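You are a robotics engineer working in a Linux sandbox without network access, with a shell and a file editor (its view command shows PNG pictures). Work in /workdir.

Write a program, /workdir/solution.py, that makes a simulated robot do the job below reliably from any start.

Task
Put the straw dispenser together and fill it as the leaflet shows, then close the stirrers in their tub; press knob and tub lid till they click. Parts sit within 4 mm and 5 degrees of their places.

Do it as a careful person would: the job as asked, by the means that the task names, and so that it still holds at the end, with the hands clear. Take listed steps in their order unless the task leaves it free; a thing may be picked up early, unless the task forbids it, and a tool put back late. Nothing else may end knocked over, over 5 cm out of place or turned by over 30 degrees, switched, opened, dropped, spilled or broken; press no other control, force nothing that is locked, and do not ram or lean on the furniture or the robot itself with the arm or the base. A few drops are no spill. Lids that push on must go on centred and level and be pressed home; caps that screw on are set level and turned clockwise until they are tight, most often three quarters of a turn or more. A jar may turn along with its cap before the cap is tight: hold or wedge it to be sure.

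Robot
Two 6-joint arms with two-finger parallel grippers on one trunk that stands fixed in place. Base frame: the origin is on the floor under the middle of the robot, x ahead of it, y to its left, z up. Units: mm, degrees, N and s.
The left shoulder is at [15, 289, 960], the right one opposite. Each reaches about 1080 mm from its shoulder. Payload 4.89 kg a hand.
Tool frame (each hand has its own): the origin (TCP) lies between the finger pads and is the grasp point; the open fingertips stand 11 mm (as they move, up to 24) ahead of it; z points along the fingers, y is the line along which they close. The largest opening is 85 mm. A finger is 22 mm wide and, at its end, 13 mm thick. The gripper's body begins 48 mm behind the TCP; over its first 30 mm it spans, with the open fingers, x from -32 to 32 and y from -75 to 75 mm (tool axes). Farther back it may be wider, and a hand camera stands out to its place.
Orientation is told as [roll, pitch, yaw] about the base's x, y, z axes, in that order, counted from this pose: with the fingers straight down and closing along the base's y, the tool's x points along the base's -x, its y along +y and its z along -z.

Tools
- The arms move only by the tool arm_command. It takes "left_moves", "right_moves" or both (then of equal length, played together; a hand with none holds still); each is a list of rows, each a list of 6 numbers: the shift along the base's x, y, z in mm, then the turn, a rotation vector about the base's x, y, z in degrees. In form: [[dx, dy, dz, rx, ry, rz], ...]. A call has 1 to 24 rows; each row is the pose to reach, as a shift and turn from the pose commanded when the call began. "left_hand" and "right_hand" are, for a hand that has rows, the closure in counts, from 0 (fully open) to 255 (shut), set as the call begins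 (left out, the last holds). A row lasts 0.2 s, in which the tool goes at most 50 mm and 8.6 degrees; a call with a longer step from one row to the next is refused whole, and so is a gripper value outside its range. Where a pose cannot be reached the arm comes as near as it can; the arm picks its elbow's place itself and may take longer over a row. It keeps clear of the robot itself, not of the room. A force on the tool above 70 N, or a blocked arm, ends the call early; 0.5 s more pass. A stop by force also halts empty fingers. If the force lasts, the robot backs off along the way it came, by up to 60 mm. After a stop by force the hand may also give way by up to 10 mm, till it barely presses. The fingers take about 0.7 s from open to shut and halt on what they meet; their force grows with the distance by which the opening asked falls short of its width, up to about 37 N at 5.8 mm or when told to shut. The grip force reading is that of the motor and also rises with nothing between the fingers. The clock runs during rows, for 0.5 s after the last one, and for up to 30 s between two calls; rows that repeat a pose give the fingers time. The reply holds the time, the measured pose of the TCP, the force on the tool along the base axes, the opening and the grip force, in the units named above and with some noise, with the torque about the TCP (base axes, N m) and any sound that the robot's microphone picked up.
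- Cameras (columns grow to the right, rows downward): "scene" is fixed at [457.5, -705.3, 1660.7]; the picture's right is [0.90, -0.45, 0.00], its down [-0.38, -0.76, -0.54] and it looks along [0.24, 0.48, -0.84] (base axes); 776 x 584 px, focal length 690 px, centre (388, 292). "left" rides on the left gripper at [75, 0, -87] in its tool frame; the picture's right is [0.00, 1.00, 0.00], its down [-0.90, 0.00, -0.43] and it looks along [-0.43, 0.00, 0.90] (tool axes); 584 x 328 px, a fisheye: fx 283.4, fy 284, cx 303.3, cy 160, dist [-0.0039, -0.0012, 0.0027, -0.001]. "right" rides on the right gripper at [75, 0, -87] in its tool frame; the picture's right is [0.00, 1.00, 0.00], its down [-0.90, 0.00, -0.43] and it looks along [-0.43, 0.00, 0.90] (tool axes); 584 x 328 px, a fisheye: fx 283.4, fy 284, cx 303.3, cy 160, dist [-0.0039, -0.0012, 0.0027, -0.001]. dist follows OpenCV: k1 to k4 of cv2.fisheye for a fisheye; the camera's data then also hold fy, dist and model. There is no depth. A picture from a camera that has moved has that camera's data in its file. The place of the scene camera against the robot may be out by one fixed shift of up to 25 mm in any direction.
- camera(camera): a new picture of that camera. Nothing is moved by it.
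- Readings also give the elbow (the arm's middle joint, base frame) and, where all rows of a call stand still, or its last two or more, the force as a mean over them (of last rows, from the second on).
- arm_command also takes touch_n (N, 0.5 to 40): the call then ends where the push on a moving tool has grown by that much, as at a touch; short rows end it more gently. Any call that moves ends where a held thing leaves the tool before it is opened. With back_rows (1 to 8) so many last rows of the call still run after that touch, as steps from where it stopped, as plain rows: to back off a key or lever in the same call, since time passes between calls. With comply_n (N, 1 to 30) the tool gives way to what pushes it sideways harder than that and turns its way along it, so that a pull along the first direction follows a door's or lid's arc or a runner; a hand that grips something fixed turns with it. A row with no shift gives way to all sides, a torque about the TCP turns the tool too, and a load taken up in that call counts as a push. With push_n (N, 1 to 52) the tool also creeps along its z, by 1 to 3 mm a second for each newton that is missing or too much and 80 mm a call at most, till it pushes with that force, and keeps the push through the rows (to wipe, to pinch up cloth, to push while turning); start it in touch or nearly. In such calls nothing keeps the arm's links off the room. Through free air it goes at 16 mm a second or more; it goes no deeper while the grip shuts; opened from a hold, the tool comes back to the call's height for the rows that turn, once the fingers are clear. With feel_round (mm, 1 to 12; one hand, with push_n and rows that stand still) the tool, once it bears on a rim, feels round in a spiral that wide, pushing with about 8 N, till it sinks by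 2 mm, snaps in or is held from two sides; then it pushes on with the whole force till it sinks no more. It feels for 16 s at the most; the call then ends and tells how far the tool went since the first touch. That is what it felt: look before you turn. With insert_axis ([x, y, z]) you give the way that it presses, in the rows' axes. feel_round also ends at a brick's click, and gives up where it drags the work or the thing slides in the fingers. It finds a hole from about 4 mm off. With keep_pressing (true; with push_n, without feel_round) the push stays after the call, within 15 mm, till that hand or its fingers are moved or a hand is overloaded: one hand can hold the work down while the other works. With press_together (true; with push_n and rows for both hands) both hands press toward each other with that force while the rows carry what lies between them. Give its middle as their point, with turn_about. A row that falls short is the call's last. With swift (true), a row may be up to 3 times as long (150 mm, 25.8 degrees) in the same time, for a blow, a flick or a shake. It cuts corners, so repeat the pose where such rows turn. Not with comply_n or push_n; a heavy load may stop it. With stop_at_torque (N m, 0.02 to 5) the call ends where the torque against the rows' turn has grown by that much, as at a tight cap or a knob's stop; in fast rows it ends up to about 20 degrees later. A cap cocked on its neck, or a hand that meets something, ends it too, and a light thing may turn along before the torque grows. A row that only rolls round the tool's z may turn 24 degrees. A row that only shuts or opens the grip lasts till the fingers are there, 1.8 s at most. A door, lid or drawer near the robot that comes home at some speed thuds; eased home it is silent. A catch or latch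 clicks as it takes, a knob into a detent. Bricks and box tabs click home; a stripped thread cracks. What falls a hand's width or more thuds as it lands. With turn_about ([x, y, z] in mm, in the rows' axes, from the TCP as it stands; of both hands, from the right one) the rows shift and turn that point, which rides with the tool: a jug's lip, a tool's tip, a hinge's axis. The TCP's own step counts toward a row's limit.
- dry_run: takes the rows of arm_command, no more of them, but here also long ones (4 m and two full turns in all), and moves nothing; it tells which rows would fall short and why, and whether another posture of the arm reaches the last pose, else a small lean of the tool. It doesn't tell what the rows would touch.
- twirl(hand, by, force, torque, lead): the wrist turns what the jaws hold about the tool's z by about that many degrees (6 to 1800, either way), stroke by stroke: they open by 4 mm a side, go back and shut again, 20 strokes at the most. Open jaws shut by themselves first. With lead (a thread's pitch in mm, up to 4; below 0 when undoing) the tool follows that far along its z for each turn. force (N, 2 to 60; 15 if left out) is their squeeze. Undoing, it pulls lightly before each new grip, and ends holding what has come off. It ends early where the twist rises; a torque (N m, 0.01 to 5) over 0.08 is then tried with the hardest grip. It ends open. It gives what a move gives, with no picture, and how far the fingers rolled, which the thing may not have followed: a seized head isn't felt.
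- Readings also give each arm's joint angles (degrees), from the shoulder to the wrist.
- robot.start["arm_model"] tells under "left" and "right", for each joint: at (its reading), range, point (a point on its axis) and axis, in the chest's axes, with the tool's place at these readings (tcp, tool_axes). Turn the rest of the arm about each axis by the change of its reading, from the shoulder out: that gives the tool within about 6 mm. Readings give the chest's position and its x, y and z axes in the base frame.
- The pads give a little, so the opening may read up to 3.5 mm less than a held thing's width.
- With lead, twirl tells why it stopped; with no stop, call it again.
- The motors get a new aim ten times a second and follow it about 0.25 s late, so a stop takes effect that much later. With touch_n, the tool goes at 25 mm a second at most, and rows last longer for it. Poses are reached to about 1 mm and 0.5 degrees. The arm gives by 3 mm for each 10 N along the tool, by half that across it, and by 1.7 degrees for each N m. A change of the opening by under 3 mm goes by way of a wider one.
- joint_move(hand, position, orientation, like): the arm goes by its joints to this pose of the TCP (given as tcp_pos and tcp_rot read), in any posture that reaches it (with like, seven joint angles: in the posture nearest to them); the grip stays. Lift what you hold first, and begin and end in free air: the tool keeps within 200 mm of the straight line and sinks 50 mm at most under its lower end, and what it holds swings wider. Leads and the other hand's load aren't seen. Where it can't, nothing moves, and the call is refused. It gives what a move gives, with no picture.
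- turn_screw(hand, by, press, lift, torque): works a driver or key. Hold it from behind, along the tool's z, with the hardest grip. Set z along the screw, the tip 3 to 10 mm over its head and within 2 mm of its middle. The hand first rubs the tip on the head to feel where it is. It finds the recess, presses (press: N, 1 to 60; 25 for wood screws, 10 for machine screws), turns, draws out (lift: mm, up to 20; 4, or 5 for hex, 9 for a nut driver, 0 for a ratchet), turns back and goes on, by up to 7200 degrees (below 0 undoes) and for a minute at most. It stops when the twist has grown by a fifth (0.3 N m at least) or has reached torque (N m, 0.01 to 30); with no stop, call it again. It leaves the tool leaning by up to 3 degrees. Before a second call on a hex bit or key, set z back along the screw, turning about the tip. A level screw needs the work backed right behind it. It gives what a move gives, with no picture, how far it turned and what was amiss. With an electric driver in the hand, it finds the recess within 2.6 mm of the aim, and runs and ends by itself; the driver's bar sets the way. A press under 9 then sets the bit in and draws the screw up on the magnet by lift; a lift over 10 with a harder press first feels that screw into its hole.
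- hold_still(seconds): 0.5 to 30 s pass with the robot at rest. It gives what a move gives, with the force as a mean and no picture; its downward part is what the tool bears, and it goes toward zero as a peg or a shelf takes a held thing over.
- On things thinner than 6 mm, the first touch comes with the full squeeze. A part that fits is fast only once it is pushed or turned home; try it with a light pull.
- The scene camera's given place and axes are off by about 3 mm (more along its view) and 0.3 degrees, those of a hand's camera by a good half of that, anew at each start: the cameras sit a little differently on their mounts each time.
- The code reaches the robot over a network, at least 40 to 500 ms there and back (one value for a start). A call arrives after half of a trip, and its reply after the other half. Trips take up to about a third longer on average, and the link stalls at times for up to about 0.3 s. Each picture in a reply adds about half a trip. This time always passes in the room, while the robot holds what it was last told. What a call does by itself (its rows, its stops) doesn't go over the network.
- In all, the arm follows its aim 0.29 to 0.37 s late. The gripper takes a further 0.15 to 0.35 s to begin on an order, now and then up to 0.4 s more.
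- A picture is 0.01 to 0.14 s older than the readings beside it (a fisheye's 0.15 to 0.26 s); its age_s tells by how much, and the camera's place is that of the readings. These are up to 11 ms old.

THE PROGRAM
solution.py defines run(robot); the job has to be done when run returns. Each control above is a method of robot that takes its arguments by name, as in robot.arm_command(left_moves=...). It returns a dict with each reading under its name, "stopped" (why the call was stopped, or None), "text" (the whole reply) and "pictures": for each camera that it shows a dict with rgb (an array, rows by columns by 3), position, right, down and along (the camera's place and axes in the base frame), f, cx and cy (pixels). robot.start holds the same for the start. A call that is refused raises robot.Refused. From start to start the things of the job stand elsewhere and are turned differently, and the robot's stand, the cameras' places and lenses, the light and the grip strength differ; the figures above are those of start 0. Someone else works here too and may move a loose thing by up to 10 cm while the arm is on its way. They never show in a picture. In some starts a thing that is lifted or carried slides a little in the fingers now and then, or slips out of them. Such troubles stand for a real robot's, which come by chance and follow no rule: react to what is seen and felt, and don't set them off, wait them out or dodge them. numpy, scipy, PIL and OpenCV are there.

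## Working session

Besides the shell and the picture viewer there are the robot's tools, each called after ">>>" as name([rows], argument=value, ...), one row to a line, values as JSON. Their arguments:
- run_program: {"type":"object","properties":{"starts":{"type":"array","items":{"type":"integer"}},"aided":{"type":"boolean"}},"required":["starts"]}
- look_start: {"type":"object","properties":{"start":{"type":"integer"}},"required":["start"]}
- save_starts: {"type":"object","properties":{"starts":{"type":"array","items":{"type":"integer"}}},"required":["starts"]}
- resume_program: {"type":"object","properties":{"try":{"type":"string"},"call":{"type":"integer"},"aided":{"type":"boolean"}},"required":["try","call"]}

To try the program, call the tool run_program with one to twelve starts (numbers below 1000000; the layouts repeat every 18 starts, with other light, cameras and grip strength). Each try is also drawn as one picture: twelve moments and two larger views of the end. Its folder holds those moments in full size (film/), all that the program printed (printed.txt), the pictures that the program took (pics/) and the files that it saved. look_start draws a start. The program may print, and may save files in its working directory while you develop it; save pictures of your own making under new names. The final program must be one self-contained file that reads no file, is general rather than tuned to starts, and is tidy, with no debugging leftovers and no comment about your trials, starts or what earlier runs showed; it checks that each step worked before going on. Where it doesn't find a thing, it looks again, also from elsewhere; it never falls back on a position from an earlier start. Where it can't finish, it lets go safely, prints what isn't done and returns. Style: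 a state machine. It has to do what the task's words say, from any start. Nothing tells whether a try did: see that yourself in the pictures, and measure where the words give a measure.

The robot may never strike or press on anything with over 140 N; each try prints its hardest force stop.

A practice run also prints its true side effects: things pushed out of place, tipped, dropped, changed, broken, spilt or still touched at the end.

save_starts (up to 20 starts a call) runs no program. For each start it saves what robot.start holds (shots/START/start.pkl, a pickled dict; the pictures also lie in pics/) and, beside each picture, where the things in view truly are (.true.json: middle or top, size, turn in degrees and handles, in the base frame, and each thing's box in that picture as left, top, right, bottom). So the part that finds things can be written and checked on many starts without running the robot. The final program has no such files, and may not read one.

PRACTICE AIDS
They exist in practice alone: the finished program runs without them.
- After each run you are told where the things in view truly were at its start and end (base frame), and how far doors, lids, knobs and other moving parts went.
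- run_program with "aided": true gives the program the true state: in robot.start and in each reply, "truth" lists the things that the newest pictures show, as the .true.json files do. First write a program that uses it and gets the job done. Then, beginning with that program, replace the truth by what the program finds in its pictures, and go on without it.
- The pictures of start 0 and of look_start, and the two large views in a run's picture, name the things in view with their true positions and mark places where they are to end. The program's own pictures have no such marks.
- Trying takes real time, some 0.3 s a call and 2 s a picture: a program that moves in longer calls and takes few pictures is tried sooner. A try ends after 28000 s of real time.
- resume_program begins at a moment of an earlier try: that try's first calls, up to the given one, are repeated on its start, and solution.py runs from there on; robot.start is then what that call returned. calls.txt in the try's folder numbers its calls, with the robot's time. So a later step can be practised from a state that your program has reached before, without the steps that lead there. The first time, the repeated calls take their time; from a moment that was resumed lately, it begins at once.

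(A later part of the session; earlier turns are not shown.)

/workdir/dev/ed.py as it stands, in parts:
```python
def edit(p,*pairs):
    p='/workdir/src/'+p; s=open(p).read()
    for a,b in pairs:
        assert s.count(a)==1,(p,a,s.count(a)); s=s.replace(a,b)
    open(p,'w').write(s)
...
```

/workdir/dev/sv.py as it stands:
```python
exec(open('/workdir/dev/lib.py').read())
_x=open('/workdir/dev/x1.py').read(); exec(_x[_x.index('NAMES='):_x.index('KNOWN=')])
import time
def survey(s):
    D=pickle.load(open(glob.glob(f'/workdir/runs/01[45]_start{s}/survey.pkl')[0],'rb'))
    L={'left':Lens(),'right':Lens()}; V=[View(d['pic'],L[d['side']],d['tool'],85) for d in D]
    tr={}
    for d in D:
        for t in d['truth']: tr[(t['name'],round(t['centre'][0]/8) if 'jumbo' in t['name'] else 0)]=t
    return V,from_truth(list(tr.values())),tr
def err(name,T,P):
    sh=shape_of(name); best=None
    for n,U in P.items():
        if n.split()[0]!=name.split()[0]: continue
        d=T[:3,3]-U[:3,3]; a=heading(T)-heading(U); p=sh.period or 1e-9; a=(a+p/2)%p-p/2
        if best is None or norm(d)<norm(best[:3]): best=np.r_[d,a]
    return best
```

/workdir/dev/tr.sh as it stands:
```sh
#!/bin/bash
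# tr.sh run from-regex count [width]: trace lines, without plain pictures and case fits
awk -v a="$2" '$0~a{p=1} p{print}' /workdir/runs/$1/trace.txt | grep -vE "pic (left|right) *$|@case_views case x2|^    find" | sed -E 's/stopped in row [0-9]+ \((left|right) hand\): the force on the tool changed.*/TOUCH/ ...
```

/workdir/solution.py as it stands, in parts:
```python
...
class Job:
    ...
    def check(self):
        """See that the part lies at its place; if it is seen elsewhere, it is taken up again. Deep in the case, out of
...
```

```bash
cd /workdir; for r in 043_start182 043_start185 043_start191 043_start196; do echo "#### $r"; dev/tr.sh $r '== centre trough' 22 150 | awk '/== tick_off/{exit}{print}'; done; cat dev/endpos.py; grep -h "pin_down.*roller" runs/043*/trace.txt
```

```text
#### 043_start182
== centre trough n71 t209
 72 t215 r24T [0.6 -28.7 23.2|5.0 0 -0.1] F[-0.1 -0.2 -1.2] M[ 1 -2 3] o2.6 g29.9
 73 t217 r4T [0.5 -28.6 13.8|5.1 -0.1 -0.1] F[-0.1 0.1 0.6] M[ 0 -2 -1] o2.6 g30.6
 74 t222 r24T [-8.1 -28.0 13.1|5.0 0 -0.2] F[ 0.6 0.5 -0. ] M[ 0 -4 -2] o2.6 g30.0 TOUCH
 75 t224 r6 [-0.1 -28.1 13.3|5.1 -0.1 -0.1] F[-0. 0.1 -0.7] M[-2 0 -1] o2.6 g30.0
== insert trough n75 t224
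 76 t226 r4T [-0.3 -28.3 10.0|5.0 0.1 -0.1] F[ 0.5 -0.1 0.4] M[-2 6 3] o2.6 g30.2 TOUCH
== release trough n76 t226
 77 t227 r2 [-0.3 -28.3 10.6|5.1 -0.1 -0.1] F[ 0.5 0.4 -0.5] M[-4 -3 2] o2.6 g29.5
 78 t229 r3 [-0.5 -28.4 10.7|5.3 0.4 -0.1] F[ 0.4 0.1 -0.3] M[ 3 0 -4] o15.2 g0.1
 79 t233 r13T [33.0 -67.0 38.8|-4.2 -15.7 -179.0] F[0.5 2. 0.1] M[ 4 -2 -1] o15.3 g1.5 TOUCH
 80 t235 r2 [33.1 -63.3 39.0|-4.1 -15.7 -179.1] F[-0.5 -0.5 -0.2] M[ 3 0 -4] o14.9 g0.0
 81 t237 r7 [44.9 -66.4 81.6|-4.1 -15.7 -179.1] F[ 0.3 -0.4 -0.1] M[ 2 1 -1] o14.9 g0.1
== check trough n81 t237
 82 pic right T-case [ -1.3 -31.1 16. ] yaw 0 tilt 0
 tracked [-0.2 -0.3 -1.5|0.4 0.4 0.3] 0.94
#### 043_start185
== centre trough n54 t143
 55 t148 r24T [0.7 -28.1 23.7|5.1 0.2 0.3] F[-0.9 -0.5 -1.3] M[ 3 0 -3] o2.6 g22.3
 56 t150 r4T [0.8 -28.3 14.4|5.1 0.2 0.3] F[ 0. -0. -0.4] M[-3 -3 1] o2.6 g21.8
 57 t155 r24T [-8.4 -27.3 13.3|5.0 0.0 0.2] F[1.1 0.4 0.3] M[-1 -1 -3] o2.6 g21.9 TOUCH
 58 t157 r6 [0.9 -27.8 13.6|5.0 0.0 0.3] F[ 0.3 0.2 -0.3] M[-5 0 0] o2.6 g22.3
== insert trough n58 t157
 59 t158 r4T [0.6 -28.9 10.6|5.0 -0.3 0.3] F[-0.4 0.3 0.3] M[-1 2 4] o2.6 g21.6 TOUCH
== release trough n59 t158
 60 t159 r2 [0.7 -28.8 11.1|5.0 -0.3 0.3] F[ 0.2 -0.4 -0.5] M[-2 -8 -1] o2.6 g22.1
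 61 t161 r3 [0.5 -29.0 11.0|5.0 -0.7 0.7] F[ 0.5 -0.1 -0.4] M[-2 -2 2] o14.8 g0.0
 62 t165 r13T [31.8 -68.0 40.2|-5.3 0.7 -178.8] F[ 0.3 2.2 -1.1] M[ 6 -1 -3] o15.4 g1.2
 63 t166 r2 [30.4 -65.1 41.3|-5.3 0.7 -178.8] F[-0.4 0.1 0.5] M[1 0 0] o14.7 g0.1
 64 t168 r7 [30.6 -67.3 85.4|-5.3 0.7 -178.8] F[ 0.5 0.2 -0.5] M[-3 -4 0] o14.7 g0.0
== check trough n64 t168
 65 pic right T-case [ 0.7 -31.3 16. ] yaw -0 tilt 0
 tracked [1.1 -1.5 0.6|-2.9 -0.5 -0.7] 0.97
#### 043_start191
== centre trough n112 t295
 113 t301 r24T [0.3 -28.1 23.6|5.3 -0.2 -0.1] F[ 0.8 -0.4 -0.9] M[-1 4 5] o2.9 g34.6
 114 t302 r4T [0.4 -28.1 13.4|5.3 -0.2 -0.1] F[-0. -0.6 0.3] M[-2 0 -4] o2.9 g35.3
 115 t307 r24T [9.4 -27.8 13.5|5.3 -0.2 -0.1] F[-0.6 -0.4 -0.6] M[-1 2 -1] o2.9 g34.7 TOUCH
 116 t309 r6 [0.5 -28.3 13.7|5.3 -0.2 -0.1] F[ 0.3 0.6 -0.8] M[ 0 -1 -1] o2.9 g35.5
== insert trough n116 t309
 117 t311 r4T [0.1 -27.8 10.2|5.3 0 -0.1] F[-0.1 0.2 0.3] M[ 1 10 -2] o2.9 g34.4 TOUCH
== release trough n117 t311
 118 t312 r3 [0.1 -27.8 10.2|5.3 0 -0.1] F[0.1 0.2 0.4] M[ 0 -1 0] o14.7 g0.0
 119 t316 r14T [-30.2 -67.7 38.9|4.2 -0.3 0.1] F[-0.6 2.4 -0.9] M[ 6 3 -1] o15.1 g0.6
 120 t317 r2 [-30.4 -64.4 38.9|4.1 -0.3 0.1] F[ 0.1 -0.8 -0.3] M[-1 0 2] o14.7 g0.0
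 121 t319 r7 [-30.4 -67.0 83.5|4.1 -0.3 0.1] F[-0.8 0.6 0.3] M[ 2 -2 1] o14.7 g0.1
== check trough n121 t319
 122 pic right T-case [ 0.6 -31.3 16. ] yaw 180 tilt 0
 tracked [0.8 -1.4 -1.6|-1.0 0.3 0] 0.96
#### 043_start196
== centre trough n74 t187
 75 t192 r24T [1.4 -27.8 23.4|5.2 -0.2 0.1] F[-0.2 -0.2 -0.5] M[ 0 9 -2] o2.6 g18.7
 76 t194 r4T [0.4 -28.3 14.0|5.2 -0.2 0.1] F[ 0.9 -0.1 0.4] M[0 3 1] o2.6 g18.0
 77 t199 r24T [8.0 -28.2 13.6|5.2 -0.2 0.1] F[ 0.1 -0.2 -0.7] M[0 1 2] o2.6 g18.4 TOUCH
 78 t200 r6 [0.1 -28.1 13.4|5.2 -0.2 0.2] F[-0.6 0.3 -0.7] M[-6 4 5] o2.6 g18.4
== insert trough n78 t200
 79 t202 r4T [0.0 -28.0 10.6|5.2 -0.2 0.1] F[-0.7 -0.5 1.2] M[-5 6 -2] o2.6 g18.2 TOUCH
== release trough n79 t202
 80 t203 r2 [0 -27.7 11.2|5.2 -0.2 0.2] F[ 0. -0.2 -1.2] M[-4 7 -1] o2.6 g18.4
 81 t205 r3 [0 -27.7 11.3|5.2 -0.2 0.2] F[-0.3 -0.4 -0.2] M[ 2 -1 3] o14.8 g0.1
 82 t208 r14T [-58.0 -68.2 38.6|4.9 -0.3 0.2] F[-0.2 2.1 -0.1] M[ 1 1 -3] o14.9 g1.0
 83 t209 r2 [-58.1 -64.1 38.5|4.8 -0.3 0.3] F[ 0.4 -0.3 -0.2] M[-2 1 -1] o15.1 g0.1
 84 t211 r7 [-57.5 -67.8 83.4|4.8 -0.3 0.2] F[ 0.8 -0.2 0.1] M[ 0 2 -2] o15.1 g0.0
== check trough n84 t211
 85 pic right T-case [ 0.9 -31.2 16. ] yaw 0 tilt 0
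 tracked [0.6 -0.7 -0.7|-0.4 0.0 -0.1] 0.97
import numpy as np,sys
# rows: start, case x y yaw, then x y of trough roller window cover tub knob
REST=dict(trough=(0,-30.5),roller=(6,0),window=(0,-17.6),cover=(0,13.5),tub=(-173,13),knob=(131.5,0))
for l in sys.stdin:
    v=[float(x) for x in l.split()]
    if not v: continue
    a=np.radians(v[3]); R=np.array([[np.cos(a),-np.sin(a)],[np.sin(a),np.cos(a)]]); o=np.array(v[1:3])-R@[-43.75,-0.7]
    print(int(v[0]),*['%s %+.1f %+.1f'%(k,*(R.T@(np.array(v[4+2*i:6+2*i])-o)-r)) for i,(k,r) in enumerate(REST.items())],sep=' | ')
    pin_down@locate roller x2 d[-2.9 -0.6 4.1|0.0 0.0 -0.1] share 0.92 merit 130
    pin_down@locate roller x2 d[-1.4 -0.2 2.0|-0.0 0.2 -0.3] share 0.92 merit 128
    pin_down@locate roller x2 d[-0.0 -0.5 2.1|0.0 0.4 0.1] share 0.76 merit 91
    pin_down@locate roller x2 d[-2.5 -0.6 -0.4|-0.0 0.6 0.2] share 0.91 merit 126
```

```bash
cd /workdir; (dev/mockall.sh > /tmp/mockall.txt 2>&1 &) ; cat src/10_geom.py src/40_arm.py
```

```text
"""Put the straw dispenser together, fill it, and close the stirrers in their tub.

Things are found by fitting their outlines to the pictures of the hand cameras. The class Job, at the end, is the state
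machine: survey, arrange, then for each part choose, locate, pick, carry, align, insert, release and check.
"""
import collections
import copy
import functools
import itertools
import re

import cv2
import numpy as np
from scipy import fft, optimize
from scipy.spatial.transform import Rotation

TABLE = 740.0
BOARD = 748.0
X, Y, Z = np.eye(3)


class Trouble(Exception):
    """A step did not go as it should; the state machine decides what follows."""


# ---------------------------------------------------------------- poses (4 x 4, mm and degrees)

def shift(x=0.0, y=0.0, z=0.0):
    T = np.eye(4)
    T[:3, 3] = x, y, z
    return T


def turn(x=0.0, y=0.0, z=0.0):
    T = np.eye(4)
    T[:3, :3] = cv2.Rodrigues(np.radians([float(x), float(y), float(z)]))[0]
    return T


def twist(six):
    return shift(*six[:3]) @ turn(*six[3:])


def inv(T):
    U = np.eye(4)
    U[:3, :3] = T[:3, :3].T
    U[:3, 3] = -T[:3, :3].T @ T[:3, 3]
    return U


def place(T, points):
    return points @ T[:3, :3].T + T[:3, 3]


def norm(v):
    return np.linalg.norm(v, axis=-1)


def unit(v):
    v = np.asarray(v, float)
    return v / (norm(v)[..., None] + 1e-12)


def step_between(A, B):
    """Shift and rotation vector, in base axes, that take pose A to pose B."""
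    rotation = Rotation.from_matrix(B[:3, :3] @ A[:3, :3].T).as_rotvec(degrees=True)
    return np.r_[B[:3, 3] - A[:3, 3], rotation]


def stepped(T, step):
    U = turn(*step[3:]) @ T
    U[:3, 3] = T[:3, 3] + step[:3]
    return U


def apart(A, B):
    step = step_between(A, B)
    return norm(step[:3]), norm(step[3:])


def heading(T):
    return np.degrees(np.arctan2(T[1, 0], T[0, 0]))


def lean(T):
    return np.degrees(np.arccos(np.clip(T[2, 2], -1, 1)))


def raised(T, height):
    return shift(z=height) @ T


DOWN = turn(y=180)


# ---------------------------------------------------------------- arms

JOINT_RANGE = np.array([[-170, 170], [-95, 112], [14, 154], [-66, 273], [20, 160], [-175, 175]], float)
SHOULDER = np.array([60.0, -420.0, 960.0])
MIRRORS = {"right": np.eye(4), "left": np.diag([1.0, -1, 1, 1])}


def joints_for(side, T):
    """Joint angles (elbow up, wrist over the tool) for a tool pose; None out of reach."""
    T = MIRRORS[side] @ T
    x, z = T[:3, 0], T[:3, 2]
    wrist = T[:3, 3] - 242 * z - SHOULDER
    distance = np.hypot(*wrist[:2])
    if distance < 200:
        return None
    pan = np.arctan2(wrist[1], wrist[0]) - np.arcsin(134 / distance)
    ahead, aside = np.array([np.cos(pan), np.sin(pan), 0]), np.array([-np.sin(pan), np.cos(pan), 0])
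    link = unit(np.cross(z, aside))
    out, up = (wrist - 100 * link) @ ahead, (wrist - 100 * link)[2]
    cos = (out ** 2 + up ** 2 - 425 ** 2 - 392 ** 2) / (2 * 425 * 392)
    if abs(cos) > 1:
        return None
    elbow = np.arccos(cos)
    lift = np.arctan2(out, up) - np.arctan2(392 * np.sin(elbow), 425 + 392 * cos)
    q = np.degrees([pan, lift, elbow, lift + elbow + np.arctan2(link[2], link @ ahead),
                    np.arccos(z @ aside), np.arctan2(np.cross(x, link) @ z, -link @ x)])
    return q if np.all((q > JOINT_RANGE[:, 0] + 2) & (q < JOINT_RANGE[:, 1] - 2)) else None


def arm_frames(side, q):
    """Frames at the elbow, the three wrist joints and the tool."""
    elbow = shift(*SHOULDER) @ turn(z=q[0]) @ turn(y=q[1]) @ shift(0, 7, 425)
    first = elbow @ turn(y=q[2]) @ shift(z=392)
    second = first @ turn(y=-q[3]) @ shift(y=127)
    third = second @ shift(x=100) @ turn(x=90 - q[4])
    tool = third @ turn(z=-q[5]) @ shift(z=-242) @ DOWN
    return [MIRRORS[side] @ frame @ MIRRORS[side] for frame in (elbow, first, second, third, tool)]


def arm_solids(side, q):
    """Solids that hold the upper arm, the forearm and the wrist."""
    elbow, first, second, third, _ = arm_frames(side, q)
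    out = MIRRORS[side][1, 1]
    return [box((-58, -115 + 75 * out, -270), (58, 115 + 75 * out, 58), elbow),
            box((-45, -45, -392), (45, 45, 0), first), box((-44, -60 + 25 * out, -44), (44, 60 + 25 * out, 44), first),
            box((-58, -44, -44), (58, 44, 44), second), box((-42, -42, -100), (42, 42, 58), third)]


def paced(poses, speed, spin=7.0):
    """Rows along a chain of poses: at most speed mm and spin degrees each, easing in and out."""
    steps = [step_between(a, b) for a, b in zip(poses, poses[1:])]
    lengths = np.array([max(norm(s[:3]) / speed, norm(s[3:]) / spin) + 1e-6 for s in steps])
    marks = np.r_[0, np.cumsum(lengths)]
    count = int(np.ceil(marks[-1])) + (2 if speed > 12 and marks[-1] > 0.5 else 0)
    rates = np.minimum(1, np.minimum(np.arange(count) + 1, count - np.arange(count)) / 3 + (speed <= 12))
    while rates.sum() < marks[-1]:
        rates = np.insert(rates, count // 2, 1)
    rows = []
    for mark in np.cumsum(rates) / rates.sum() * marks[-1]:
        k = min(np.searchsorted(marks, mark) - 1, len(steps) - 1)
        rows.append(stepped(poses[k], steps[k] * (mark - marks[k]) / lengths[k]))
    return rows


class Arm:
    """One arm with its gripper and camera."""

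    def __init__(self, cell, side):
        self.cell, self.side = cell, side
        self.lens = Lens()
        self.aim = self.tool
        self.load = None            # name of the held thing
        self.grasp = None           # the tool's pose in that thing's frame
        self.open_view = None       # some view with the fingers open, to plan others by

    def reading(self, name):
        return self.cell.readings[f"{self.side}_{name}"]

    @property
    def tool(self):
        T = shift(*self.reading("tcp_pos"))
        T[:3, :3] = Rotation.from_euler("xyz", self.reading("tcp_rot"), degrees=True).as_matrix()
        return T @ DOWN

    @property
    def opening(self):
        return float(np.clip(self.reading("opening"), 0, 85))

    @property
    def joints(self):
        return np.delete(self.reading("joint angles"), 2)

    @property
    def force(self):
        return np.array(self.cell.readings.get(f"{self.side}_mean force", self.reading("ft_force")))

    @property
    def held(self):
        """The pose of the held thing."""
        return self.tool @ inv(self.grasp)

    @property
    def carried(self):
        """The solids of the held thing in the tool's frame."""
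        return moved(inv(self.grasp), shape_of(self.load).solids) if self.load else []

    @property
    def solids(self):
        return moved(self.tool, hand_solids(round(self.opening))) + arm_solids(self.side, self.joints)

    def send(self, poses, width=None, **options):
        """One call. Returns why it was cut short, or None."""
        options[f"{self.side}_moves"] = [step_between(self.aim, T).tolist() for T in poses]
        if width is not None:
            options[f"{self.side}_hand"] = int(np.clip(round(255 - 3 * width), 0, 255))
        reply = self.cell.call("arm_command", **options)
        short = "short" in reply["text"] and not reply["stopped"]
        self.aim = self.tool if reply["stopped"] or short else poses[-1]
        return reply["stopped"] or ("fell short" if short else None)

    def follow(self, poses, speed=45, spin=7.0, width=None, rest=1):
        rows = paced([self.aim] + poses, speed, spin)
        rows += rows[-1:] * rest
        for k in range(0, len(rows), 24):
            stopped = self.send(rows[k:k + 24], width)
            if stopped:
                raise Trouble(f"the {self.side} arm was stopped: {stopped}")

    def settle(self, T):
        """Go to a pose close by, and trim the aim if the tool comes to rest well off it."""
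        for _ in range(3):
            self.follow([T], 12, rest=2)
            error = step_between(self.tool, T)
            if np.abs(error[:3]).max() < 0.65 and np.abs(error[3:]).max() < 0.4:
                break
            self.aim = stepped(T, -0.6 * error)

    def feel(self, T, force, speed=5):
        """Go straight to T, but stop at a touch. Returns how much of the way is left."""
        way = unit(T[:3, 3] - self.aim[:3, 3])
        rows = paced([self.aim, T], speed) + [T] * 2
        stopped = any(self.send(rows[k:k + 24], touch_n=force) for k in range(0, len(rows), 24))
        left = float((T[:3, 3] - self.tool[:3, 3]) @ way)
        if stopped:
            self.aim = shift(*-left * way) @ T
        return left

    def grip(self, width):
        self.send([self.aim] * 3, width)

    def look(self):
        picture = self.cell.robot.camera(camera=self.side)["pictures"][self.side]
        view = View(picture, self.lens, self.tool, round(self.opening), self.cell.other(self).solids)
        if self.opening > 80:
            self.open_view = view
        return view
```

```bash
cd /workdir; cat src/50_cell.py src/60_parts.py
```

```text
# ---------------------------------------------------------------- the room and ways through it

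TABLE_TOP = box((300, -1200, 600), (1500, 1200, TABLE))
TRUNK = box((-250, -130, 0), (100, 130, 1100))
ROOM = [TABLE_TOP, TRUNK]
BOARDS = ["board 1", "board 2"]             # the right one and the left one
PLANKS = BOARDS + ["case"]                  # what a part may lie on, besides the table
NEIGHBOURS = {"board 1": box((-200, -800, 0), (500, -330, 230)),        # beyond the boards stand other people's things
              "board 2": box((-200, 330, 0), (500, 800, 230))}
GRIP_PLAY = (2, 1, 1, 0.5, 0.7, 1)          # how far a held thing may be off, in the tool's frame
GRIP_LEEWAY = (7, 1, 7, 0.5, 7, 1)          # and how far once it has slid
OVER_ALL = TABLE + 142          # nothing loose on the table is taller


def shape_of(name):
    return SHAPES.get(name) or SHAPES[name.split()[0]]


def solids_at(poses):
    return [solid for name, T in poses.items() for solid in moved(T, shape_of(name).solids)]


def shoulder(side):
    return place(MIRRORS[side], SHOULDER)


def strain(side, T):
    """A cost for being far from the shoulder, or near the end of the arm's reach or of the wrist's roll."""
    q = joints_for(side, T)
    if q is None:
        return np.inf
    return 2 * max(0, 32 - q[2]) + max(0, abs(q[5]) - 155) + 0.01 * norm(T[:3, 3] - shoulder(side))


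def within_reach(side, T, inwards=0):
    """Joint angles for the pose drawn towards the shoulder, at least by the given way, till it is in easy reach."""
    towards = unit((shoulder(side) - T[:3, 3]) * [1, 1, 0])
    for way in range(inwards, inwards + 300, 10):
        q = joints_for(side, shift(*way * towards) @ T)
        if q is not None and (q[2] > 22 or way == 0):
            return q
    return None


def clearance(side, T, opening, obstacles, carried=()):
    q = joints_for(side, T)
    if q is None:
        return -99.0
    return gap(moved(T, hand_solids(round(opening)) + list(carried)) + arm_solids(side, q), obstacles)


def route(side, start, goal, opening, obstacles, carried=(), floor=OVER_ALL, margin=16):
    """Poses that lead up, across and down to the goal, no higher than need be; None if there is no way."""
    ends = [(T, clearance(side, T, opening, obstacles, carried)) for T in (start, goal)]

    def clear(T):
        wanted = min([margin] + [room - 1.5 + 0.12 * max(apart(T, end)[0] - 40, 0) for end, room in ends])
        return clearance(side, T, opening, obstacles, carried) >= wanted

    if joints_for(side, goal) is None:
        return None
    lowest = min(start[2, 3], goal[2, 3])
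    if norm((goal - start)[:2, 3]) > 90:
        hanging = max(T[2, 3] - wire(moved(T, hand_solids(0)[:1] + list(carried)), 500)[:, 2].min() for T, _ in ends)
        lowest = max(lowest, floor + hanging)
    for level, inwards in sorted(itertools.product(range(0, 400, 20), (0, 60, 130, 220)), key=sum):
        a, b = (within_reach(side, raised(T, max(0, lowest + level - T[2, 3])), inwards) for T, _ in ends)
        if a is None or b is None:
            continue
        across = np.linspace(a, b, int(np.abs((b - a) * [3, 3, 2, 1, 1, 1]).max() / 8) + 2)
        path = [arm_frames(side, q)[-1] for q in across] + [goal]
        if all(clear(T) for T in paced([start] + path, 25)[::-1]):
            return path
    return None


class Cell:
    """The robot, what is known about the things around it, and moves that keep clear of them."""

    def __init__(self, robot):
        self.robot, self.readings = robot, robot.start
        self.arms = {side: Arm(self, side) for side in MIRRORS}
        self.poses = {}             # things on the table, in the base frame
        self.fitted = {}            # parts that are in place, in the case's frame
        self.snags = []             # tool poses on the way to which the fingers met something
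        self.clicked = False        # whether the part in turn has clicked home

    def call(self, name, **arguments):
        try:
            self.readings = getattr(self.robot, name)(**arguments)
        except self.robot.Refused as refusal:
            raise Trouble(f"a call was refused: {refusal}") from refusal
        self.clicked |= bool(re.search("heard:.*(click|snap)", self.readings["text"]))
        return self.readings

    def other(self, arm):
        return next(other for other in self.arms.values() if other is not arm)

    def solids(self, *without):
        things = dict(self.poses)
        if "case" in things:
            things.update({name: things["case"] @ T for name, T in self.fitted.items()})
        solids = solids_at({name: T for name, T in things.items() if name not in without})
        return solids + [(things[name] @ frame, half) for name, (frame, half) in NEIGHBOURS.items() if name in things]

    def blockers(self, *names):
        """What may hide these things from a camera, besides what is in them."""
        return self.solids(*names, *BOARDS, *(self.fitted if "case" in names else ()))

    def shape(self, name):
        """A thing's shape, with what it may lie on; that of the case is partly hidden by what has been put into it."""
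        shape = copy.copy(shape_of(name))
        shape.planks = [moved(T, SHAPES[under].solids)[0] for under, T in self.poses.items() if under in PLANKS]
        if name == "case":
            shape.hiders = shape.hiders + solids_at(self.fitted)
        return shape

    def obstacles(self, arm):
        other = self.other(arm)
        return self.solids() + ROOM + other.solids + moved(other.tool, other.carried)

    def route(self, arm, goal, width=None, margin=16):
        """A way that is clear both for the fingers as they are and as they will be."""
        floor = TABLE if arm.load == "case" else OVER_ALL
        opening = width or arm.opening
        fingers = hand_solids(round(arm.opening))[:10] if abs(opening - arm.opening) > 2 else []
        return route(arm.side, arm.aim, goal, opening, self.obstacles(arm), arm.carried + fingers, floor, margin)

    def travel(self, arm, goal, width=None):
        path = self.route(arm, goal, width) or self.route(arm, goal, width, margin=6)
        if path is None:
            raise Trouble(f"no clear way for the {arm.side} arm")
        pace = (18, 4) if arm.load == "case" else (36, 6.5) if arm.load else (48, 8.2)
        arm.follow(path, *pace, width, rest=2)
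        if not arm.load:
            arm.aim = stepped(arm.aim, 0.3 * step_between(arm.aim, arm.tool))

    def park(self, arm):
        goal = shift(*place(MIRRORS[arm.side], np.array([480.0, -480, 1060])))
        if apart(arm.aim, goal)[0] > 20:
            self.travel(arm, goal @ turn(z=np.clip(heading(arm.aim @ DOWN), -100, 100)) @ DOWN)

    def view(self, arm, point, yaw, height, aside=0.0):
        """A picture of a point, taken with the TCP about that high over it and the picture's width across yaw."""
        self.park(self.other(arm))
        obstacles = self.obstacles(arm)
        outwards = np.cross(unit((point - shoulder(arm.side)) * [1, 1, 0]), Z)
        options = []
        for tilt, higher, extra in itertools.product((0, 15, 30, 45), (0, 40, 90, 150), range(-135, 181, 45)):
            sight = shift(*point) @ turn(*tilt * outwards) @ turn(z=yaw + extra)
            T = sight @ shift(15 + aside, 0, height + higher) @ DOWN
            q = joints_for(arm.side, T)
            if q is not None and q[2] > 20:
                cost = 2 * tilt + higher + 80 * abs(np.sin(np.radians(extra))) + 0.2 * np.abs(q - arm.joints).max()
                options.append((cost, T))
        for _, T in sorted(options, key=lambda option: option[0]):
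            if clearance(arm.side, T, 85, obstacles) > 20 and self.route(arm, T, 85):
                self.travel(arm, T, 85)
                return arm.look()
        raise Trouble(f"the {arm.side} hand has no view of that place")

    def stand_by(self, holder, own_view, stops):
        """Bring the other hand to where its camera adds most to the holder's own view of its load,
        clear of the poses that the holder will pass. Returns whether there is such a place."""
        arm, shape, T = self.other(holder), shape_of(holder.load), holder.held
        obstacles, blockers = self.obstacles(arm), self.blockers() + holder.solids
        for U in stops:
            q = joints_for(holder.side, U)
            obstacles += moved(U, hand_solids(85) + holder.carried) + ([] if q is None else arm_solids(holder.side, q))

        def information(view):
            rows = view.edges(shape, T, blockers if view is not own_view else ())
            leverage = view.leverage(rows, holder.tool)
            return leverage.T @ leverage

        known = information(own_view) + np.diag(1 / np.square(GRIP_LEEWAY))
        corners = place(inv(holder.grasp), shape.corners)
        weights = np.r_[1, 1, 1, np.radians(norm(np.cross(corners[:, None], np.eye(3))).max(0))] ** 2
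        camera, options = place(inv(arm.open_view.tool), arm.open_view.frame[:3, 3]), []
        for yaw, tilt, distance in itertools.product(range(0, 360, 15), (45, 58, 70), (270, 340, 420)):
            sight = shift(*place(T, shape.middle)) @ turn(z=yaw) @ turn(y=-tilt) @ shift(z=distance)
            U = sight @ turn(y=24) @ DOWN @ shift(*-camera)
            if strain(arm.side, U) < 30 and clearance(arm.side, U, 85, obstacles) > 28:
                view = arm.open_view.displaced(U @ inv(arm.open_view.tool))
                view.others = []
                doubt = np.sqrt(np.diag(np.linalg.inv(known + information(view))) @ weights)
                options.append((doubt + 0.04 * strain(arm.side, U), U))
        for _, U in sorted(options, key=lambda option: option[0])[:12]:
            if self.route(arm, U, 85):
                self.travel(arm, U, 85)
                return True
        return False


# ---------------------------------------------------------------- how the parts are held and where they go

class Part:
    """width, opening: between the fingers while it is held, and while they come down around it.
    holds: (cost, place and attitude of the grip in the part's frame, how far the fingertips reach past it).
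    seat: its place in the case's frame. entry: where it comes from. push: the force that tells it has arrived.
    nudge: by how much the aim is varied when it catches. drop: how far above its seat it may be let go.
    rest: where it comes to lie, if not at its seat. slack: how far from there it may be found.
    shows: the share of its outline that has to be seen there. room: its play at each end, if nothing guides it."""

    def __init__(self, width, opening, holds, seat=None, entry=Z, push=6, nudge=1.5, drop=0, squeeze=12, loosen=14,
                 rest=None, slack=(4, 4, 4, 5, 5, 5), shows=0.55, clicks=False, dip=None, room=0):
        self.width, self.opening, self.squeeze, self.loosen, self.dip = width, opening, squeeze, loosen, dip
        self.holds = sorted(((cost, T @ DOWN @ shift(z=depth - fingertip(width))) for cost, T, depth in holds),
                            key=lambda hold: hold[0])
        self.seat, self.entry, self.push, self.nudge, self.drop = seat, np.array(entry, float), push, nudge, drop
        self.rest, self.slack = seat if rest is None else rest, np.array(slack, float)
        self.shows, self.clicks, self.room = shows, clicks, room

    def fills(self, opening):
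        """Whether fingers that have shut to this opening have it between them."""
        return max(self.width - 4.5, self.width - self.squeeze + 1, 0.35 * self.width) < opening < self.width + 2.5


# How a long part that barely fits is threaded in: its height over its seat and its pitch while one end feels for the
# side of the case, how far it feels, how far from that side it then keeps, and the force that tells of a catch.
Dip = collections.namedtuple("Dip", "height pitch reach play force")


def round_holds(height, depth, leans):
    return [(1.5 * abs(a), shift(z=height) @ turn(z=yaw) @ turn(y=a), depth)
            for yaw in range(0, 360, 30) for a in leans]


def spare_holds(height, depth, leans):
    """Slanting holds, by which a toppled part is taken up."""
    return [(100 + cost / 2, T, depth) for cost, T, _ in round_holds(height, depth, leans + tuple(-a for a in leans))]


def edge_holds(places, depth, leans):
    """Holds on an edge that runs along x; the hand may lean along it."""
    return [(cost + abs(a), shift(*point) @ turn(z=yaw) @ turn(y=a), depth - 0.1 * abs(a))
            for cost, point, yaws in places for yaw in yaws for a in leans]


BOTH = (0, 180)
RING = shift(-173, 13, 8)
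PARTS = {
    "case": Part(4, 26, edge_holds([(0, (-19, 53.8, 124.5), BOTH)], 38, (0, -15, 15)), np.eye(4), (0, 0, 18), push=16,
                 loosen=18),
    "trough": Part(3, 24, edge_holds([(0.3 * abs(abs(x) - 30), (x, -27.5, 12), [180 * (x > 0)])
                                      for x in (-60, -30, 30, 60)]
                                     + [(12, (x, -27.5, 12), BOTH) for x in (-30, 0, 30)], 6, (0, -15, 15, -30, 30)),
                   shift(0, -57, 8) @ turn(x=5) @ shift(y=29), (0, 0, 128), push=5, nudge=(3.5, 1.2), loosen=12,
                   rest=shift(0, -30.5, 8), room=8),
    "roller": Part(30, 39, [(15 - cant + abs(a), shift(-28 * way) @ turn(x=cant) @ turn(z=90 - 90 * way) @ turn(y=a), 6)
                            for cant in (15, 8, 0) for way in (1, -1) for a in (0, -15, 15)],
                   shift(z=44.5), (0, 0, 101), push=12, nudge=0.4, drop=28, loosen=5, shows=0.3,
                   dip=Dip(81.8, 2.5, 2, 0.2, 12)),
    "knob": Part(30, 44, [(a ** 2 / 16 + yaw / 20 + abs(cant),
                           shift(x) @ turn(x=cant) @ turn(y=a) @ turn(z=yaw), depth)
                          for x, a, depth in ((3, 12, 3.9), (3, 20, 2.4), (3, 50, 3), (-3, -45, 3))
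                          for yaw in BOTH for cant in (0, -12, 12, -22, 22)],
                 shift(132, 0, 46), (24, 0, 0), push=8, nudge=1, loosen=8, rest=shift(131.5, 0, 45), clicks=True),
    "window": Part(6, 26, edge_holds([(0, (-25, 0, 77.5), [0]), (0, (25, 0, 77.5), [180])], 18, (0, -15, 15)),
                   shift(0, -17.6, 40.6), (0, 0, 92), push=8, nudge=0.8, loosen=10, shows=0.4,
                   dip=Dip(87.2, 3.5, 4, 1.3, 2.2)),
    "straw": Part(10, 19, [(cost + abs(a), shift(-15 * way) @ turn(z=90 - 90 * way) @ turn(y=a), depth - 0.19 * abs(a))
                           for cost, depth in ((0, 5), (10, 3.5)) for way in (1, -1) for a in (0, -12, 12)],
                  shift(0, 18, 104), (0, 0, 38), push=4, squeeze=4, loosen=8, rest=shift(0, 10, 62),
                  slack=(14, 36, 20, 5, 8, 12), shows=0.15),
    "cover": Part(24, 50, [(cost + 25 * abs(np.cos(np.radians(heading(T)))), T, depth)
                           for cost, T, depth in round_holds(40.5, 9, (0, -15, 15, -25, 25))],
                  shift(0, 13.5, 113.5), (0, 0, 24), nudge=2),
    "tub": Part(50, 72, round_holds(104, 14, (0, -15, 15)) + spare_holds(98, 8, (30, 45, 60, 75)), RING, (0, 0, 42),
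                push=5, squeeze=5, rest=RING @ shift(z=-1.5)),
    "bundle": Part(24, 46, round_holds(108, 8, (0, -12, 12)) + spare_holds(102, 2.5, (45, 58)),
                   RING @ shift(z=4), (0, 0, 124), push=4, drop=34, loosen=6, slack=(16, 16, 5, 12, 12, 5)),
    "lid": Part(59, 76, round_holds(6, 3.5, (0,)), RING @ shift(-1, -0.3, 111), (0, 0, 20), push=28, nudge=1,
                clicks=True),
}
# Holds by which a fallen part is taken up as it lies, to be passed to the other hand.
RESCUES = {
    "window": Part(83, 85, [(abs(x), shift(x, 0, 41.5) @ turn(x=90) @ turn(z=yaw), -3)
                            for x in (-60, -40, -20, 20, 40, 60) for yaw in BOTH]),
    "cover": Part(2, 22, [(cost, turn(x=180) @ T, depth) for cost, T, depth in
                          edge_holds([(abs(x), (x, 45, 0), BOTH) for x in (-25, 0, 25)], 10, (0, -15, 15, -30, 30))]),
}
# From a hold across the window to where one finger is beside its bar.
SIDLE = shift(z=89) @ turn(x=-9) @ shift(z=-84)
MEETING = shift(640, 0, 1030)
STRAWS = ["straw 1", "straw 2", "straw 3", "straw 4"]
ORDER = ["trough", "roller", "knob", "window", *STRAWS, "cover", "tub", "bundle", "lid"]
APPROACH, RETREAT = shift(z=-45), shift(z=-80)


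def part_of(name):
    return PARTS[name.split()[0]]


def seating(part, side, hold, case, obstacles):
    """The cost of setting a part in with this hold, and how far above its seat the hand has to let go."""
    seated = case @ part.seat @ hold
    entry = case @ shift(*part.entry) @ part.seat @ hold
    cost = max(strain(side, T) for T in (seated, entry, seated @ APPROACH))
    from_above = part.entry[2] > 0 or joints_for(side, raised(entry, 80)) is not None
    if cost < np.inf and from_above and clearance(side, entry, part.width, obstacles) > 4:
        for drop in range(0, part.drop + 1, 2):
            T = raised(seated, drop)
            room = min(clearance(side, U, part.width + part.loosen, obstacles) for U in (T, T @ APPROACH))
            if room > 1.5:
                return cost + drop + 3 * max(0, 8 - room), drop
    return np.inf, None


def picking(part, side, T, obstacles, snags):
    """The cost of taking hold of a part with the tool at T, and how far the fingers can open there."""
    cost = max(strain(side, U) for U in (T, T @ APPROACH, raised(T, 30)))
    cost += 200 * sum(norm((U - T)[:3, 3]) < 10 and abs(U[:3, 1] @ T[:3, 1]) > 0.8 for U in snags)
    for narrow, opening in enumerate((part.opening, part.width + 8, part.width + 4.5)) if cost < np.inf else ():
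        room = min(clearance(side, U, opening, obstacles) for U in (T, T @ APPROACH))
        if room > 0.8 - 0.5 * narrow:
            return cost + 4 * max(0, 8 - room) + 40 * narrow, opening
        if room < -0.5 * (opening - part.width):
            break
    return np.inf, None


def slant(shape, T, hold):
    """A cost for coming at a toppled part aslant, or for reaching under a round one into its cradle."""
    if shape.toppled(T):
        return 0.5 * lean(T @ hold @ DOWN)
    return 200 * abs((T @ hold)[2, 1]) if shape.rolls else 0


Plan = collections.namedtuple("Plan", "cost side pose hold opening drop home then", defaults=[None] * 7)


def plan(cell, name, case, gone=(), part=None):
    """The easiest way to take a part from where it lies to its seat in a case at the given pose."""
    part, shape, best = part or part_of(name), shape_of(name), Plan(np.inf)
    obstacles = cell.solids(name, *gone) + ROOM
    twins, known = shape.twins(cell.poses[name]), {}
    for (cost, hold), side in itertools.product(part.holds, MIRRORS):
        if cost >= best.cost:
            break
        takes = []
        for T in twins:
            key = side, ((T @ hold).round(1) + 0).tobytes()
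            if key not in known:
                known[key] = picking(part, side, T @ hold, obstacles, cell.snags)
            if cost + known[key][0] < best.cost:
                takes.append((T, *known[key]))
        seat_cost, drop = seating(part, side, hold, case, obstacles) if takes else (np.inf, None)
        for T, pick_cost, opening in takes if seat_cost < np.inf else ():
            roll = abs(joints_for(side, T @ hold)[5] - joints_for(side, case @ part.seat @ hold)[5])
            total = cost + pick_cost + seat_cost + 0.05 * roll + slant(shape, T, hold)
            best = min(best, Plan(total, side, T, hold, opening, drop), key=lambda option: option.cost)
    return best


def plan_home(cell, name, home):
    """The easiest way to lay a stray part back where it was first seen, to take it from there with another hold."""
    part, shape, plans = copy.copy(part_of(name)), shape_of(name), [Plan(np.inf)]
    part.seat, part.entry, part.drop = np.eye(4), 35 * Z, 0
    if shape.toppled(cell.poses[name]) or apart(cell.poses[name], home)[0] > 10:
        plans += [plan(cell, name, T, part=part)._replace(home=T) for T in (home, home @ turn(z=180))
                  if gap(moved(T, shape.solids), cell.blockers(name)) > 3]
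    return min(plans, key=lambda option: option.cost)


def meeting(shape, take, then, obstacles):
    """The easiest pose of a part in mid-air at which both hands can hold it and come and go; None if there is none."""
    def ease(side, T):
        q = joints_for(side, T)
        return np.inf if q is None or T[2, 2] > 0.15 else strain(side, T) + abs(q[4] - 90) / 3

    spins = Rotation.random(1200, random_state=0).as_rotvec(degrees=True)
    poses = [MEETING @ turn(*spin) @ shift(*-shape.middle) for spin in spins]
    ends = np.eye(4), RETREAT
    costs = [sum(ease(way.side, T @ way.hold @ end) for way in (take, then) for end in ends) for T in poses]
    for T in (poses[k] for k in np.argsort(costs) if costs[k] < np.inf):
        giver = moved(T @ take.hold, hand_solids(85)[10:]) + arm_solids(take.side, joints_for(take.side, T @ take.hold))
        room = [clearance(then.side, T @ then.hold @ end, 50, obstacles + giver) for end in ends]
        if min(gap(giver, obstacles), *room) > 25:
            return T
    return None


def plan_handover(cell, name):
    """A way for one hand to take up a fallen part, and then for the other to take it from there to its seat."""
    part, rescue, shape = part_of(name), RESCUES[name], shape_of(name)
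    obstacles, takes, pairs = cell.solids(name) + ROOM, [], []
    stages = [np.eye(4), SIDLE] if name == "window" else [np.eye(4)]
    for (cost, hold), side, T in itertools.product(rescue.holds, MIRRORS, shape.twins(cell.poses[name])):
        ways = [picking(rescue, side, T @ U @ hold, obstacles, cell.snags) for U in stages]
        if all(opening == rescue.opening for _, opening in ways):
            takes.append(Plan(cost + max(ways)[0], side, T, hold, rescue.opening))
    for (cost, hold), side in itertools.product(part.holds, MIRRORS):
        seat_cost, drop = seating(part, side, hold, cell.poses["case"], obstacles)
        hand = moved(hold, hand_solids(part.opening))
        pairs += [(take.cost + cost + seat_cost, take, Plan(cost + seat_cost, side, None, hold, part.opening, drop))
                  for take in takes if take.side != side and seat_cost < np.inf
                  and gap(moved(take.hold, hand_solids(rescue.opening)), hand) > 12]
    for _, take, then in sorted(pairs, key=lambda pair: pair[0])[:12]:
        T = meeting(shape, take, then, obstacles)
        if T is not None:
            return take._replace(then=then._replace(pose=T))
    return Plan(np.inf)


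def effort(cell, names, case):
    """The cost of fitting these parts, one after the other, with the case at the given pose."""
    standing, cell.poses["case"] = cell.poses["case"], case
    total = 0
    for k in reversed(range(len(names))):
        total += plan(cell, names[k], case, names[:k]).cost if total < np.inf else 0
    cell.poses["case"] = standing
    return total


def stations(cell):
    """Free places for the case between the boards, the likeliest first: knob end to the right, ring to the left."""
    right, left = (cell.poses[name][:3, 3] for name in BOARDS)
    bench = shift(*(right + left) / 2) @ turn(z=heading(cell.poses[BOARDS[0]]))
    shape, others, places = SHAPES["case"], cell.solids("case", *cell.fitted), []
    for x, y, yaw in itertools.product(range(-120, 61, 30), range(-100, 101, 10), range(-180, 180, 10)):
        T = bench @ shift(x, y) @ turn(z=yaw) @ shift(*-shape.middle[:2])
        if place(inv(bench) @ T, shape.corners)[:, 0].min() > -185 and gap(moved(T, shape.solids[:2]), others) > 9:
            turned = apart(T, cell.poses["case"])[1]
            places.append((abs((yaw + 270) % 360 - 180) + 0.5 * turned + 0.2 * abs(x + 60) + 0.3 * abs(y), T))
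    chosen = []
    for _, T in sorted(places, key=lambda option: option[0]):
        if all(sum(apart(T, U) * np.array([1, 2.5])) > 45 for U in chosen):
            chosen.append(T)
            yield T


def best_station(cell, names):
    """Where the case should stand for these parts; None if it is well where it is, with some reach to spare."""
    best, station, tried = effort(cell, names, shift(8) @ cell.poses["case"]) - 100, None, 0
    for T in stations(cell) if best > 30 * len(names) else ():
        move = plan(cell, "case", T, cell.fitted)
        cost = move.cost + effort(cell, names, T) if move.cost < np.inf else np.inf
        if cost < best:
            obstacles = cell.solids("case", *cell.fitted) + ROOM
            path = route(move.side, raised(move.pose @ move.hold, 18), raised(T @ move.hold, 18), 2, obstacles,
                         moved(inv(move.hold), SHAPES["case"].solids), TABLE)
            cost += max(U[2, 3] for U in path) - path[-1][2, 3] if path else np.inf
        if cost < best:
            best, station = cost, T
        tried += 1 if cost < np.inf else 0.1
        if tried > 6 and best < np.inf:
            break
    return station
```

```bash
cd /workdir; ls v | head -40; find . -iname "*leaf*" | head; cat /tmp/mockall.txt
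```

```text
a.png
b.png
scenes0.png
scenes1.png
scenes2.png
truth.txt
./runs/002_start0/leaf0.png
./runs/002_start0/leaf0.pkl
./runs/003_start13/leaf2.png
./runs/003_start13/leaf7.png
./runs/003_start13/leaf6.pkl
./runs/003_start13/leaf1.png
./runs/003_start13/leaf2.pkl
./runs/003_start13/leaf7.pkl
./runs/003_start13/leaf1.pkl
./runs/003_start13/leaf4.pkl
```

```bash
cd /workdir; ls runs/003_start13/leaf*.png runs/002_start0/leaf*.png; python - <<'E'
import cv2,glob,numpy as np
F=sorted(glob.glob('/workdir/runs/003_start13/leaf*.png'))
ims=[cv2.imread(f) for f in F]; print([i.shape for i in ims])
ims=[i[::-1,::-1] for i in ims][:9]
while len(ims)%3: ims.append(0*ims[0])
cv2.imwrite('/workdir/v/a.png',np.vstack([np.hstack(ims[k:k+3]) for k in range(0,len(ims),3)]))
E
```

```text
runs/002_start0/leaf0.png
runs/003_start13/leaf0.png
runs/003_start13/leaf1.png
runs/003_start13/leaf2.png
runs/003_start13/leaf3.png
runs/003_start13/leaf4.png
runs/003_start13/leaf5.png
runs/003_start13/leaf6.png
runs/003_start13/leaf7.png
runs/003_start13/leaf8.png
[(328, 584, 3), (328, 584, 3), (328, 584, 3), (328, 584, 3), (328, 584, 3), (328, 584, 3), (328, 584, 3), (328, 584, 3), (328, 584, 3)]
```

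View /workdir/v/a.png

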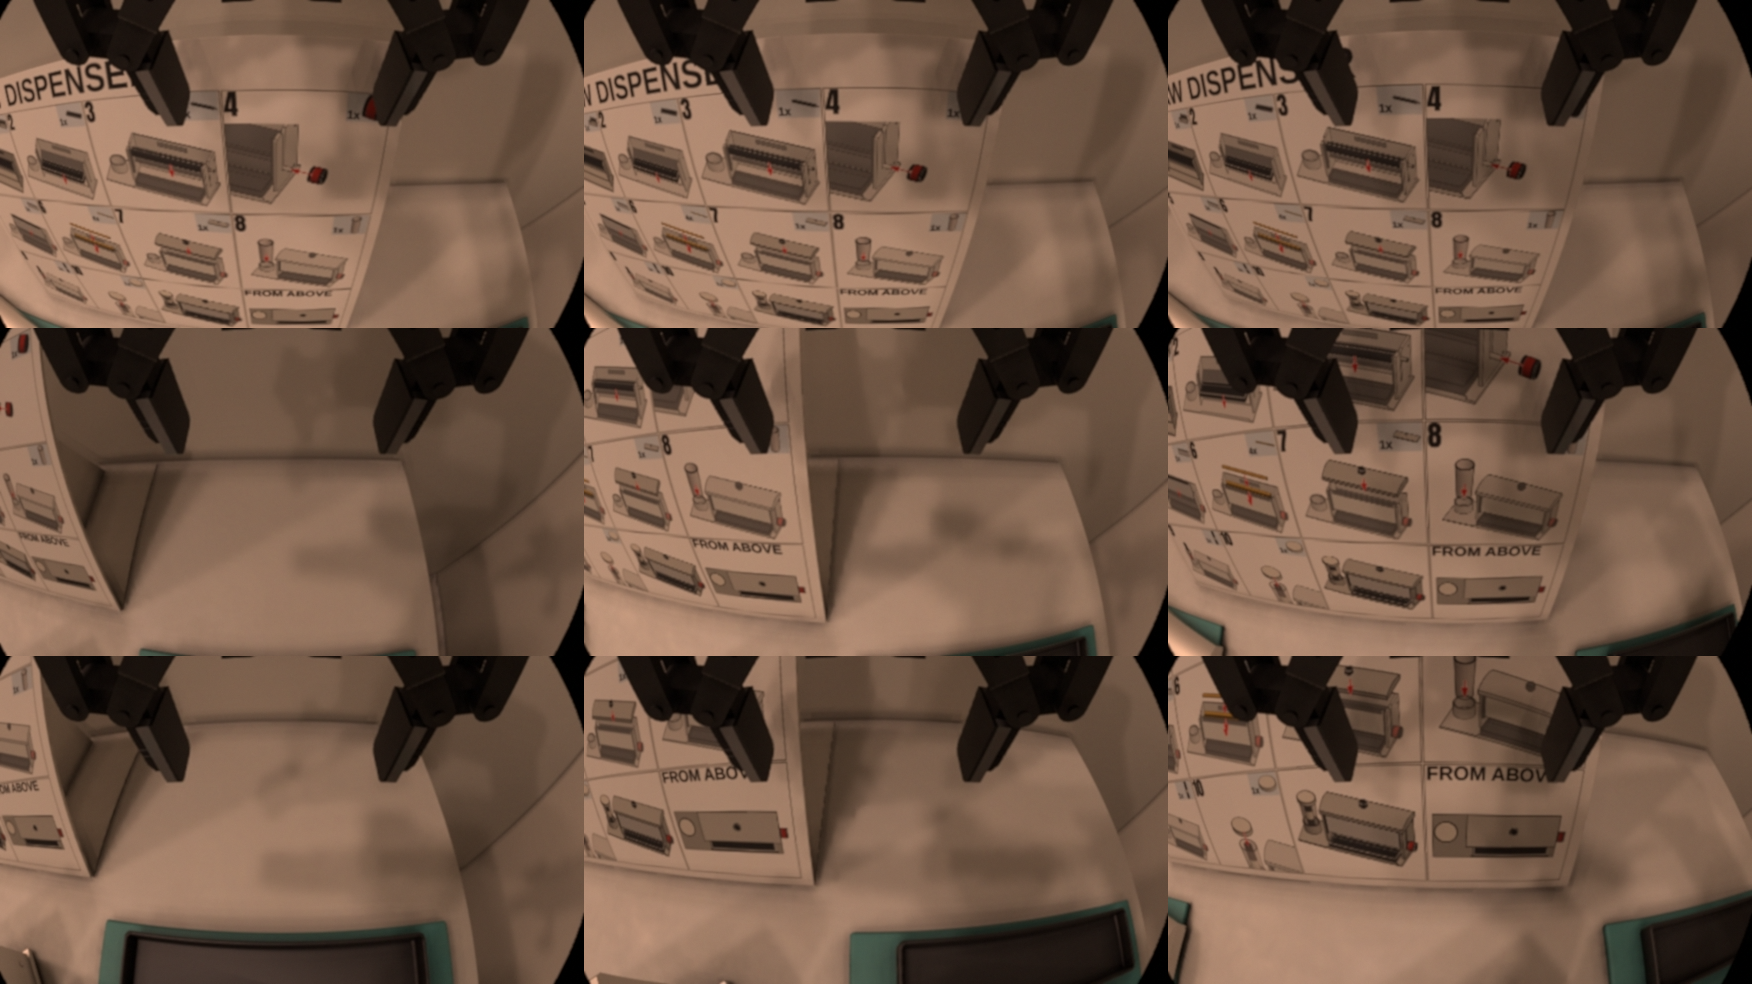

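```bash
cd /workdir; for i in $(seq 56); do pgrep -f dev/mock.py >/dev/null || break; sleep 10; done; cat /tmp/mockall.txt
```

```text
      1 The dispenser is put together and filled, and the stirrer tub is closed.
      1 start 1 cpu 97 == finish end n319 t573 cpu94 unwatched 0
      1 The dispenser is put together and filled, and the stirrer tub is closed.
      1 start 0 cpu 132 == finish end n317 t568 cpu127 unwatched 0
      1 The dispenser is put together and filled, and the stirrer tub is closed.
      1 start 2 cpu 94 == finish end n318 t568 cpu92 unwatched 0
      1 The dispenser is put together and filled, and the stirrer tub is closed.
      1 start 3 cpu 90 == finish end n319 t576 cpu89 unwatched 0
      1 The dispenser is put together and filled, and the stirrer tub is closed.
      1 start 4 cpu 65 == finish end n303 t550 cpu66 unwatched 0
      1 The dispenser is put together and filled, and the stirrer tub is closed.
      1 start 5 cpu 65 == finish end n297 t538 cpu65 unwatched 0
      1 The dispenser is put together and filled, and the stirrer tub is closed.
      1 start 6 cpu 57 == finish end n298 t533 cpu56 unwatched 0
      1 The dispenser is put together and filled, and the stirrer tub is closed.
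      1 start 7 cpu 56 == finish end n299 t541 cpu57 unwatched 0
      1 The dispenser is put together and filled, and the stirrer tub is closed.
      1 start 8 cpu 101 == finish end n323 t581 cpu97 unwatched 0
      1 The dispenser is put together and filled, and the stirrer tub is closed.
      1 start 9 cpu 72 == finish end n298 t528 cpu71 unwatched 0
      1 The dispenser is put together and filled, and the stirrer tub is closed.
      1 start 10 cpu 85 == finish end n298 t532 cpu80 unwatched 0
      1 The dispenser is put together and filled, and the stirrer tub is closed.
      1 start 11 cpu 123 == finish end n320 t581 cpu116 unwatched 0
      1 The dispenser is put together and filled, and the stirrer tub is closed.
      1 start 12 cpu 68 == finish end n297 t527 cpu67 unwatched 0
```

```bash
cd /workdir; for i in $(seq 56); do pgrep -f "python3 dev/mock.py" >/dev/null || break; sleep 10; done; tail -10 /tmp/mockall.txt; python - <<'E'
exec(open('/workdir/dev/ed.py').read())
edit('10_geom.py',('''machine: survey, arrange, then for each part choose, locate, pick, carry, align, insert, release and check.
''','''machine: survey, arrange, then for each part choose, locate, pick, carry, align, insert, release and check. Some parts
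need a further state (thread, centre, press, hand_over); after any trouble, recover decides how to go on.
'''))
E
dev/build.sh; cp solution.py /tmp/final_b.py; rm -rf /tmp/src_043; cp -r src /tmp/src_043; awk 'length>120' solution.py | wc -l; grep -nE "open\(|pickle|truth|import os|start [0-9]" solution.py; python -m pyflakes solution.py 2>&1 | head
```

```text
      1 The dispenser is put together and filled, and the stirrer tub is closed.
      1 start 13 cpu 70 == finish end n298 t524 cpu68 unwatched 0
      1 The dispenser is put together and filled, and the stirrer tub is closed.
      1 start 14 cpu 103 == finish end n319 t568 cpu99 unwatched 0
      1 The dispenser is put together and filled, and the stirrer tub is closed.
      1 start 15 cpu 67 == finish end n300 t546 cpu66 unwatched 0
      1 The dispenser is put together and filled, and the stirrer tub is closed.
      1 start 16 cpu 53 == finish end n319 t568 cpu53 unwatched 0
      1 The dispenser is put together and filled, and the stirrer tub is closed.
      1 start 17 cpu 54 == finish end n319 t569 cpu54 unwatched 0
1910 solution.py
0
python3.13: No module named pyflakes
```

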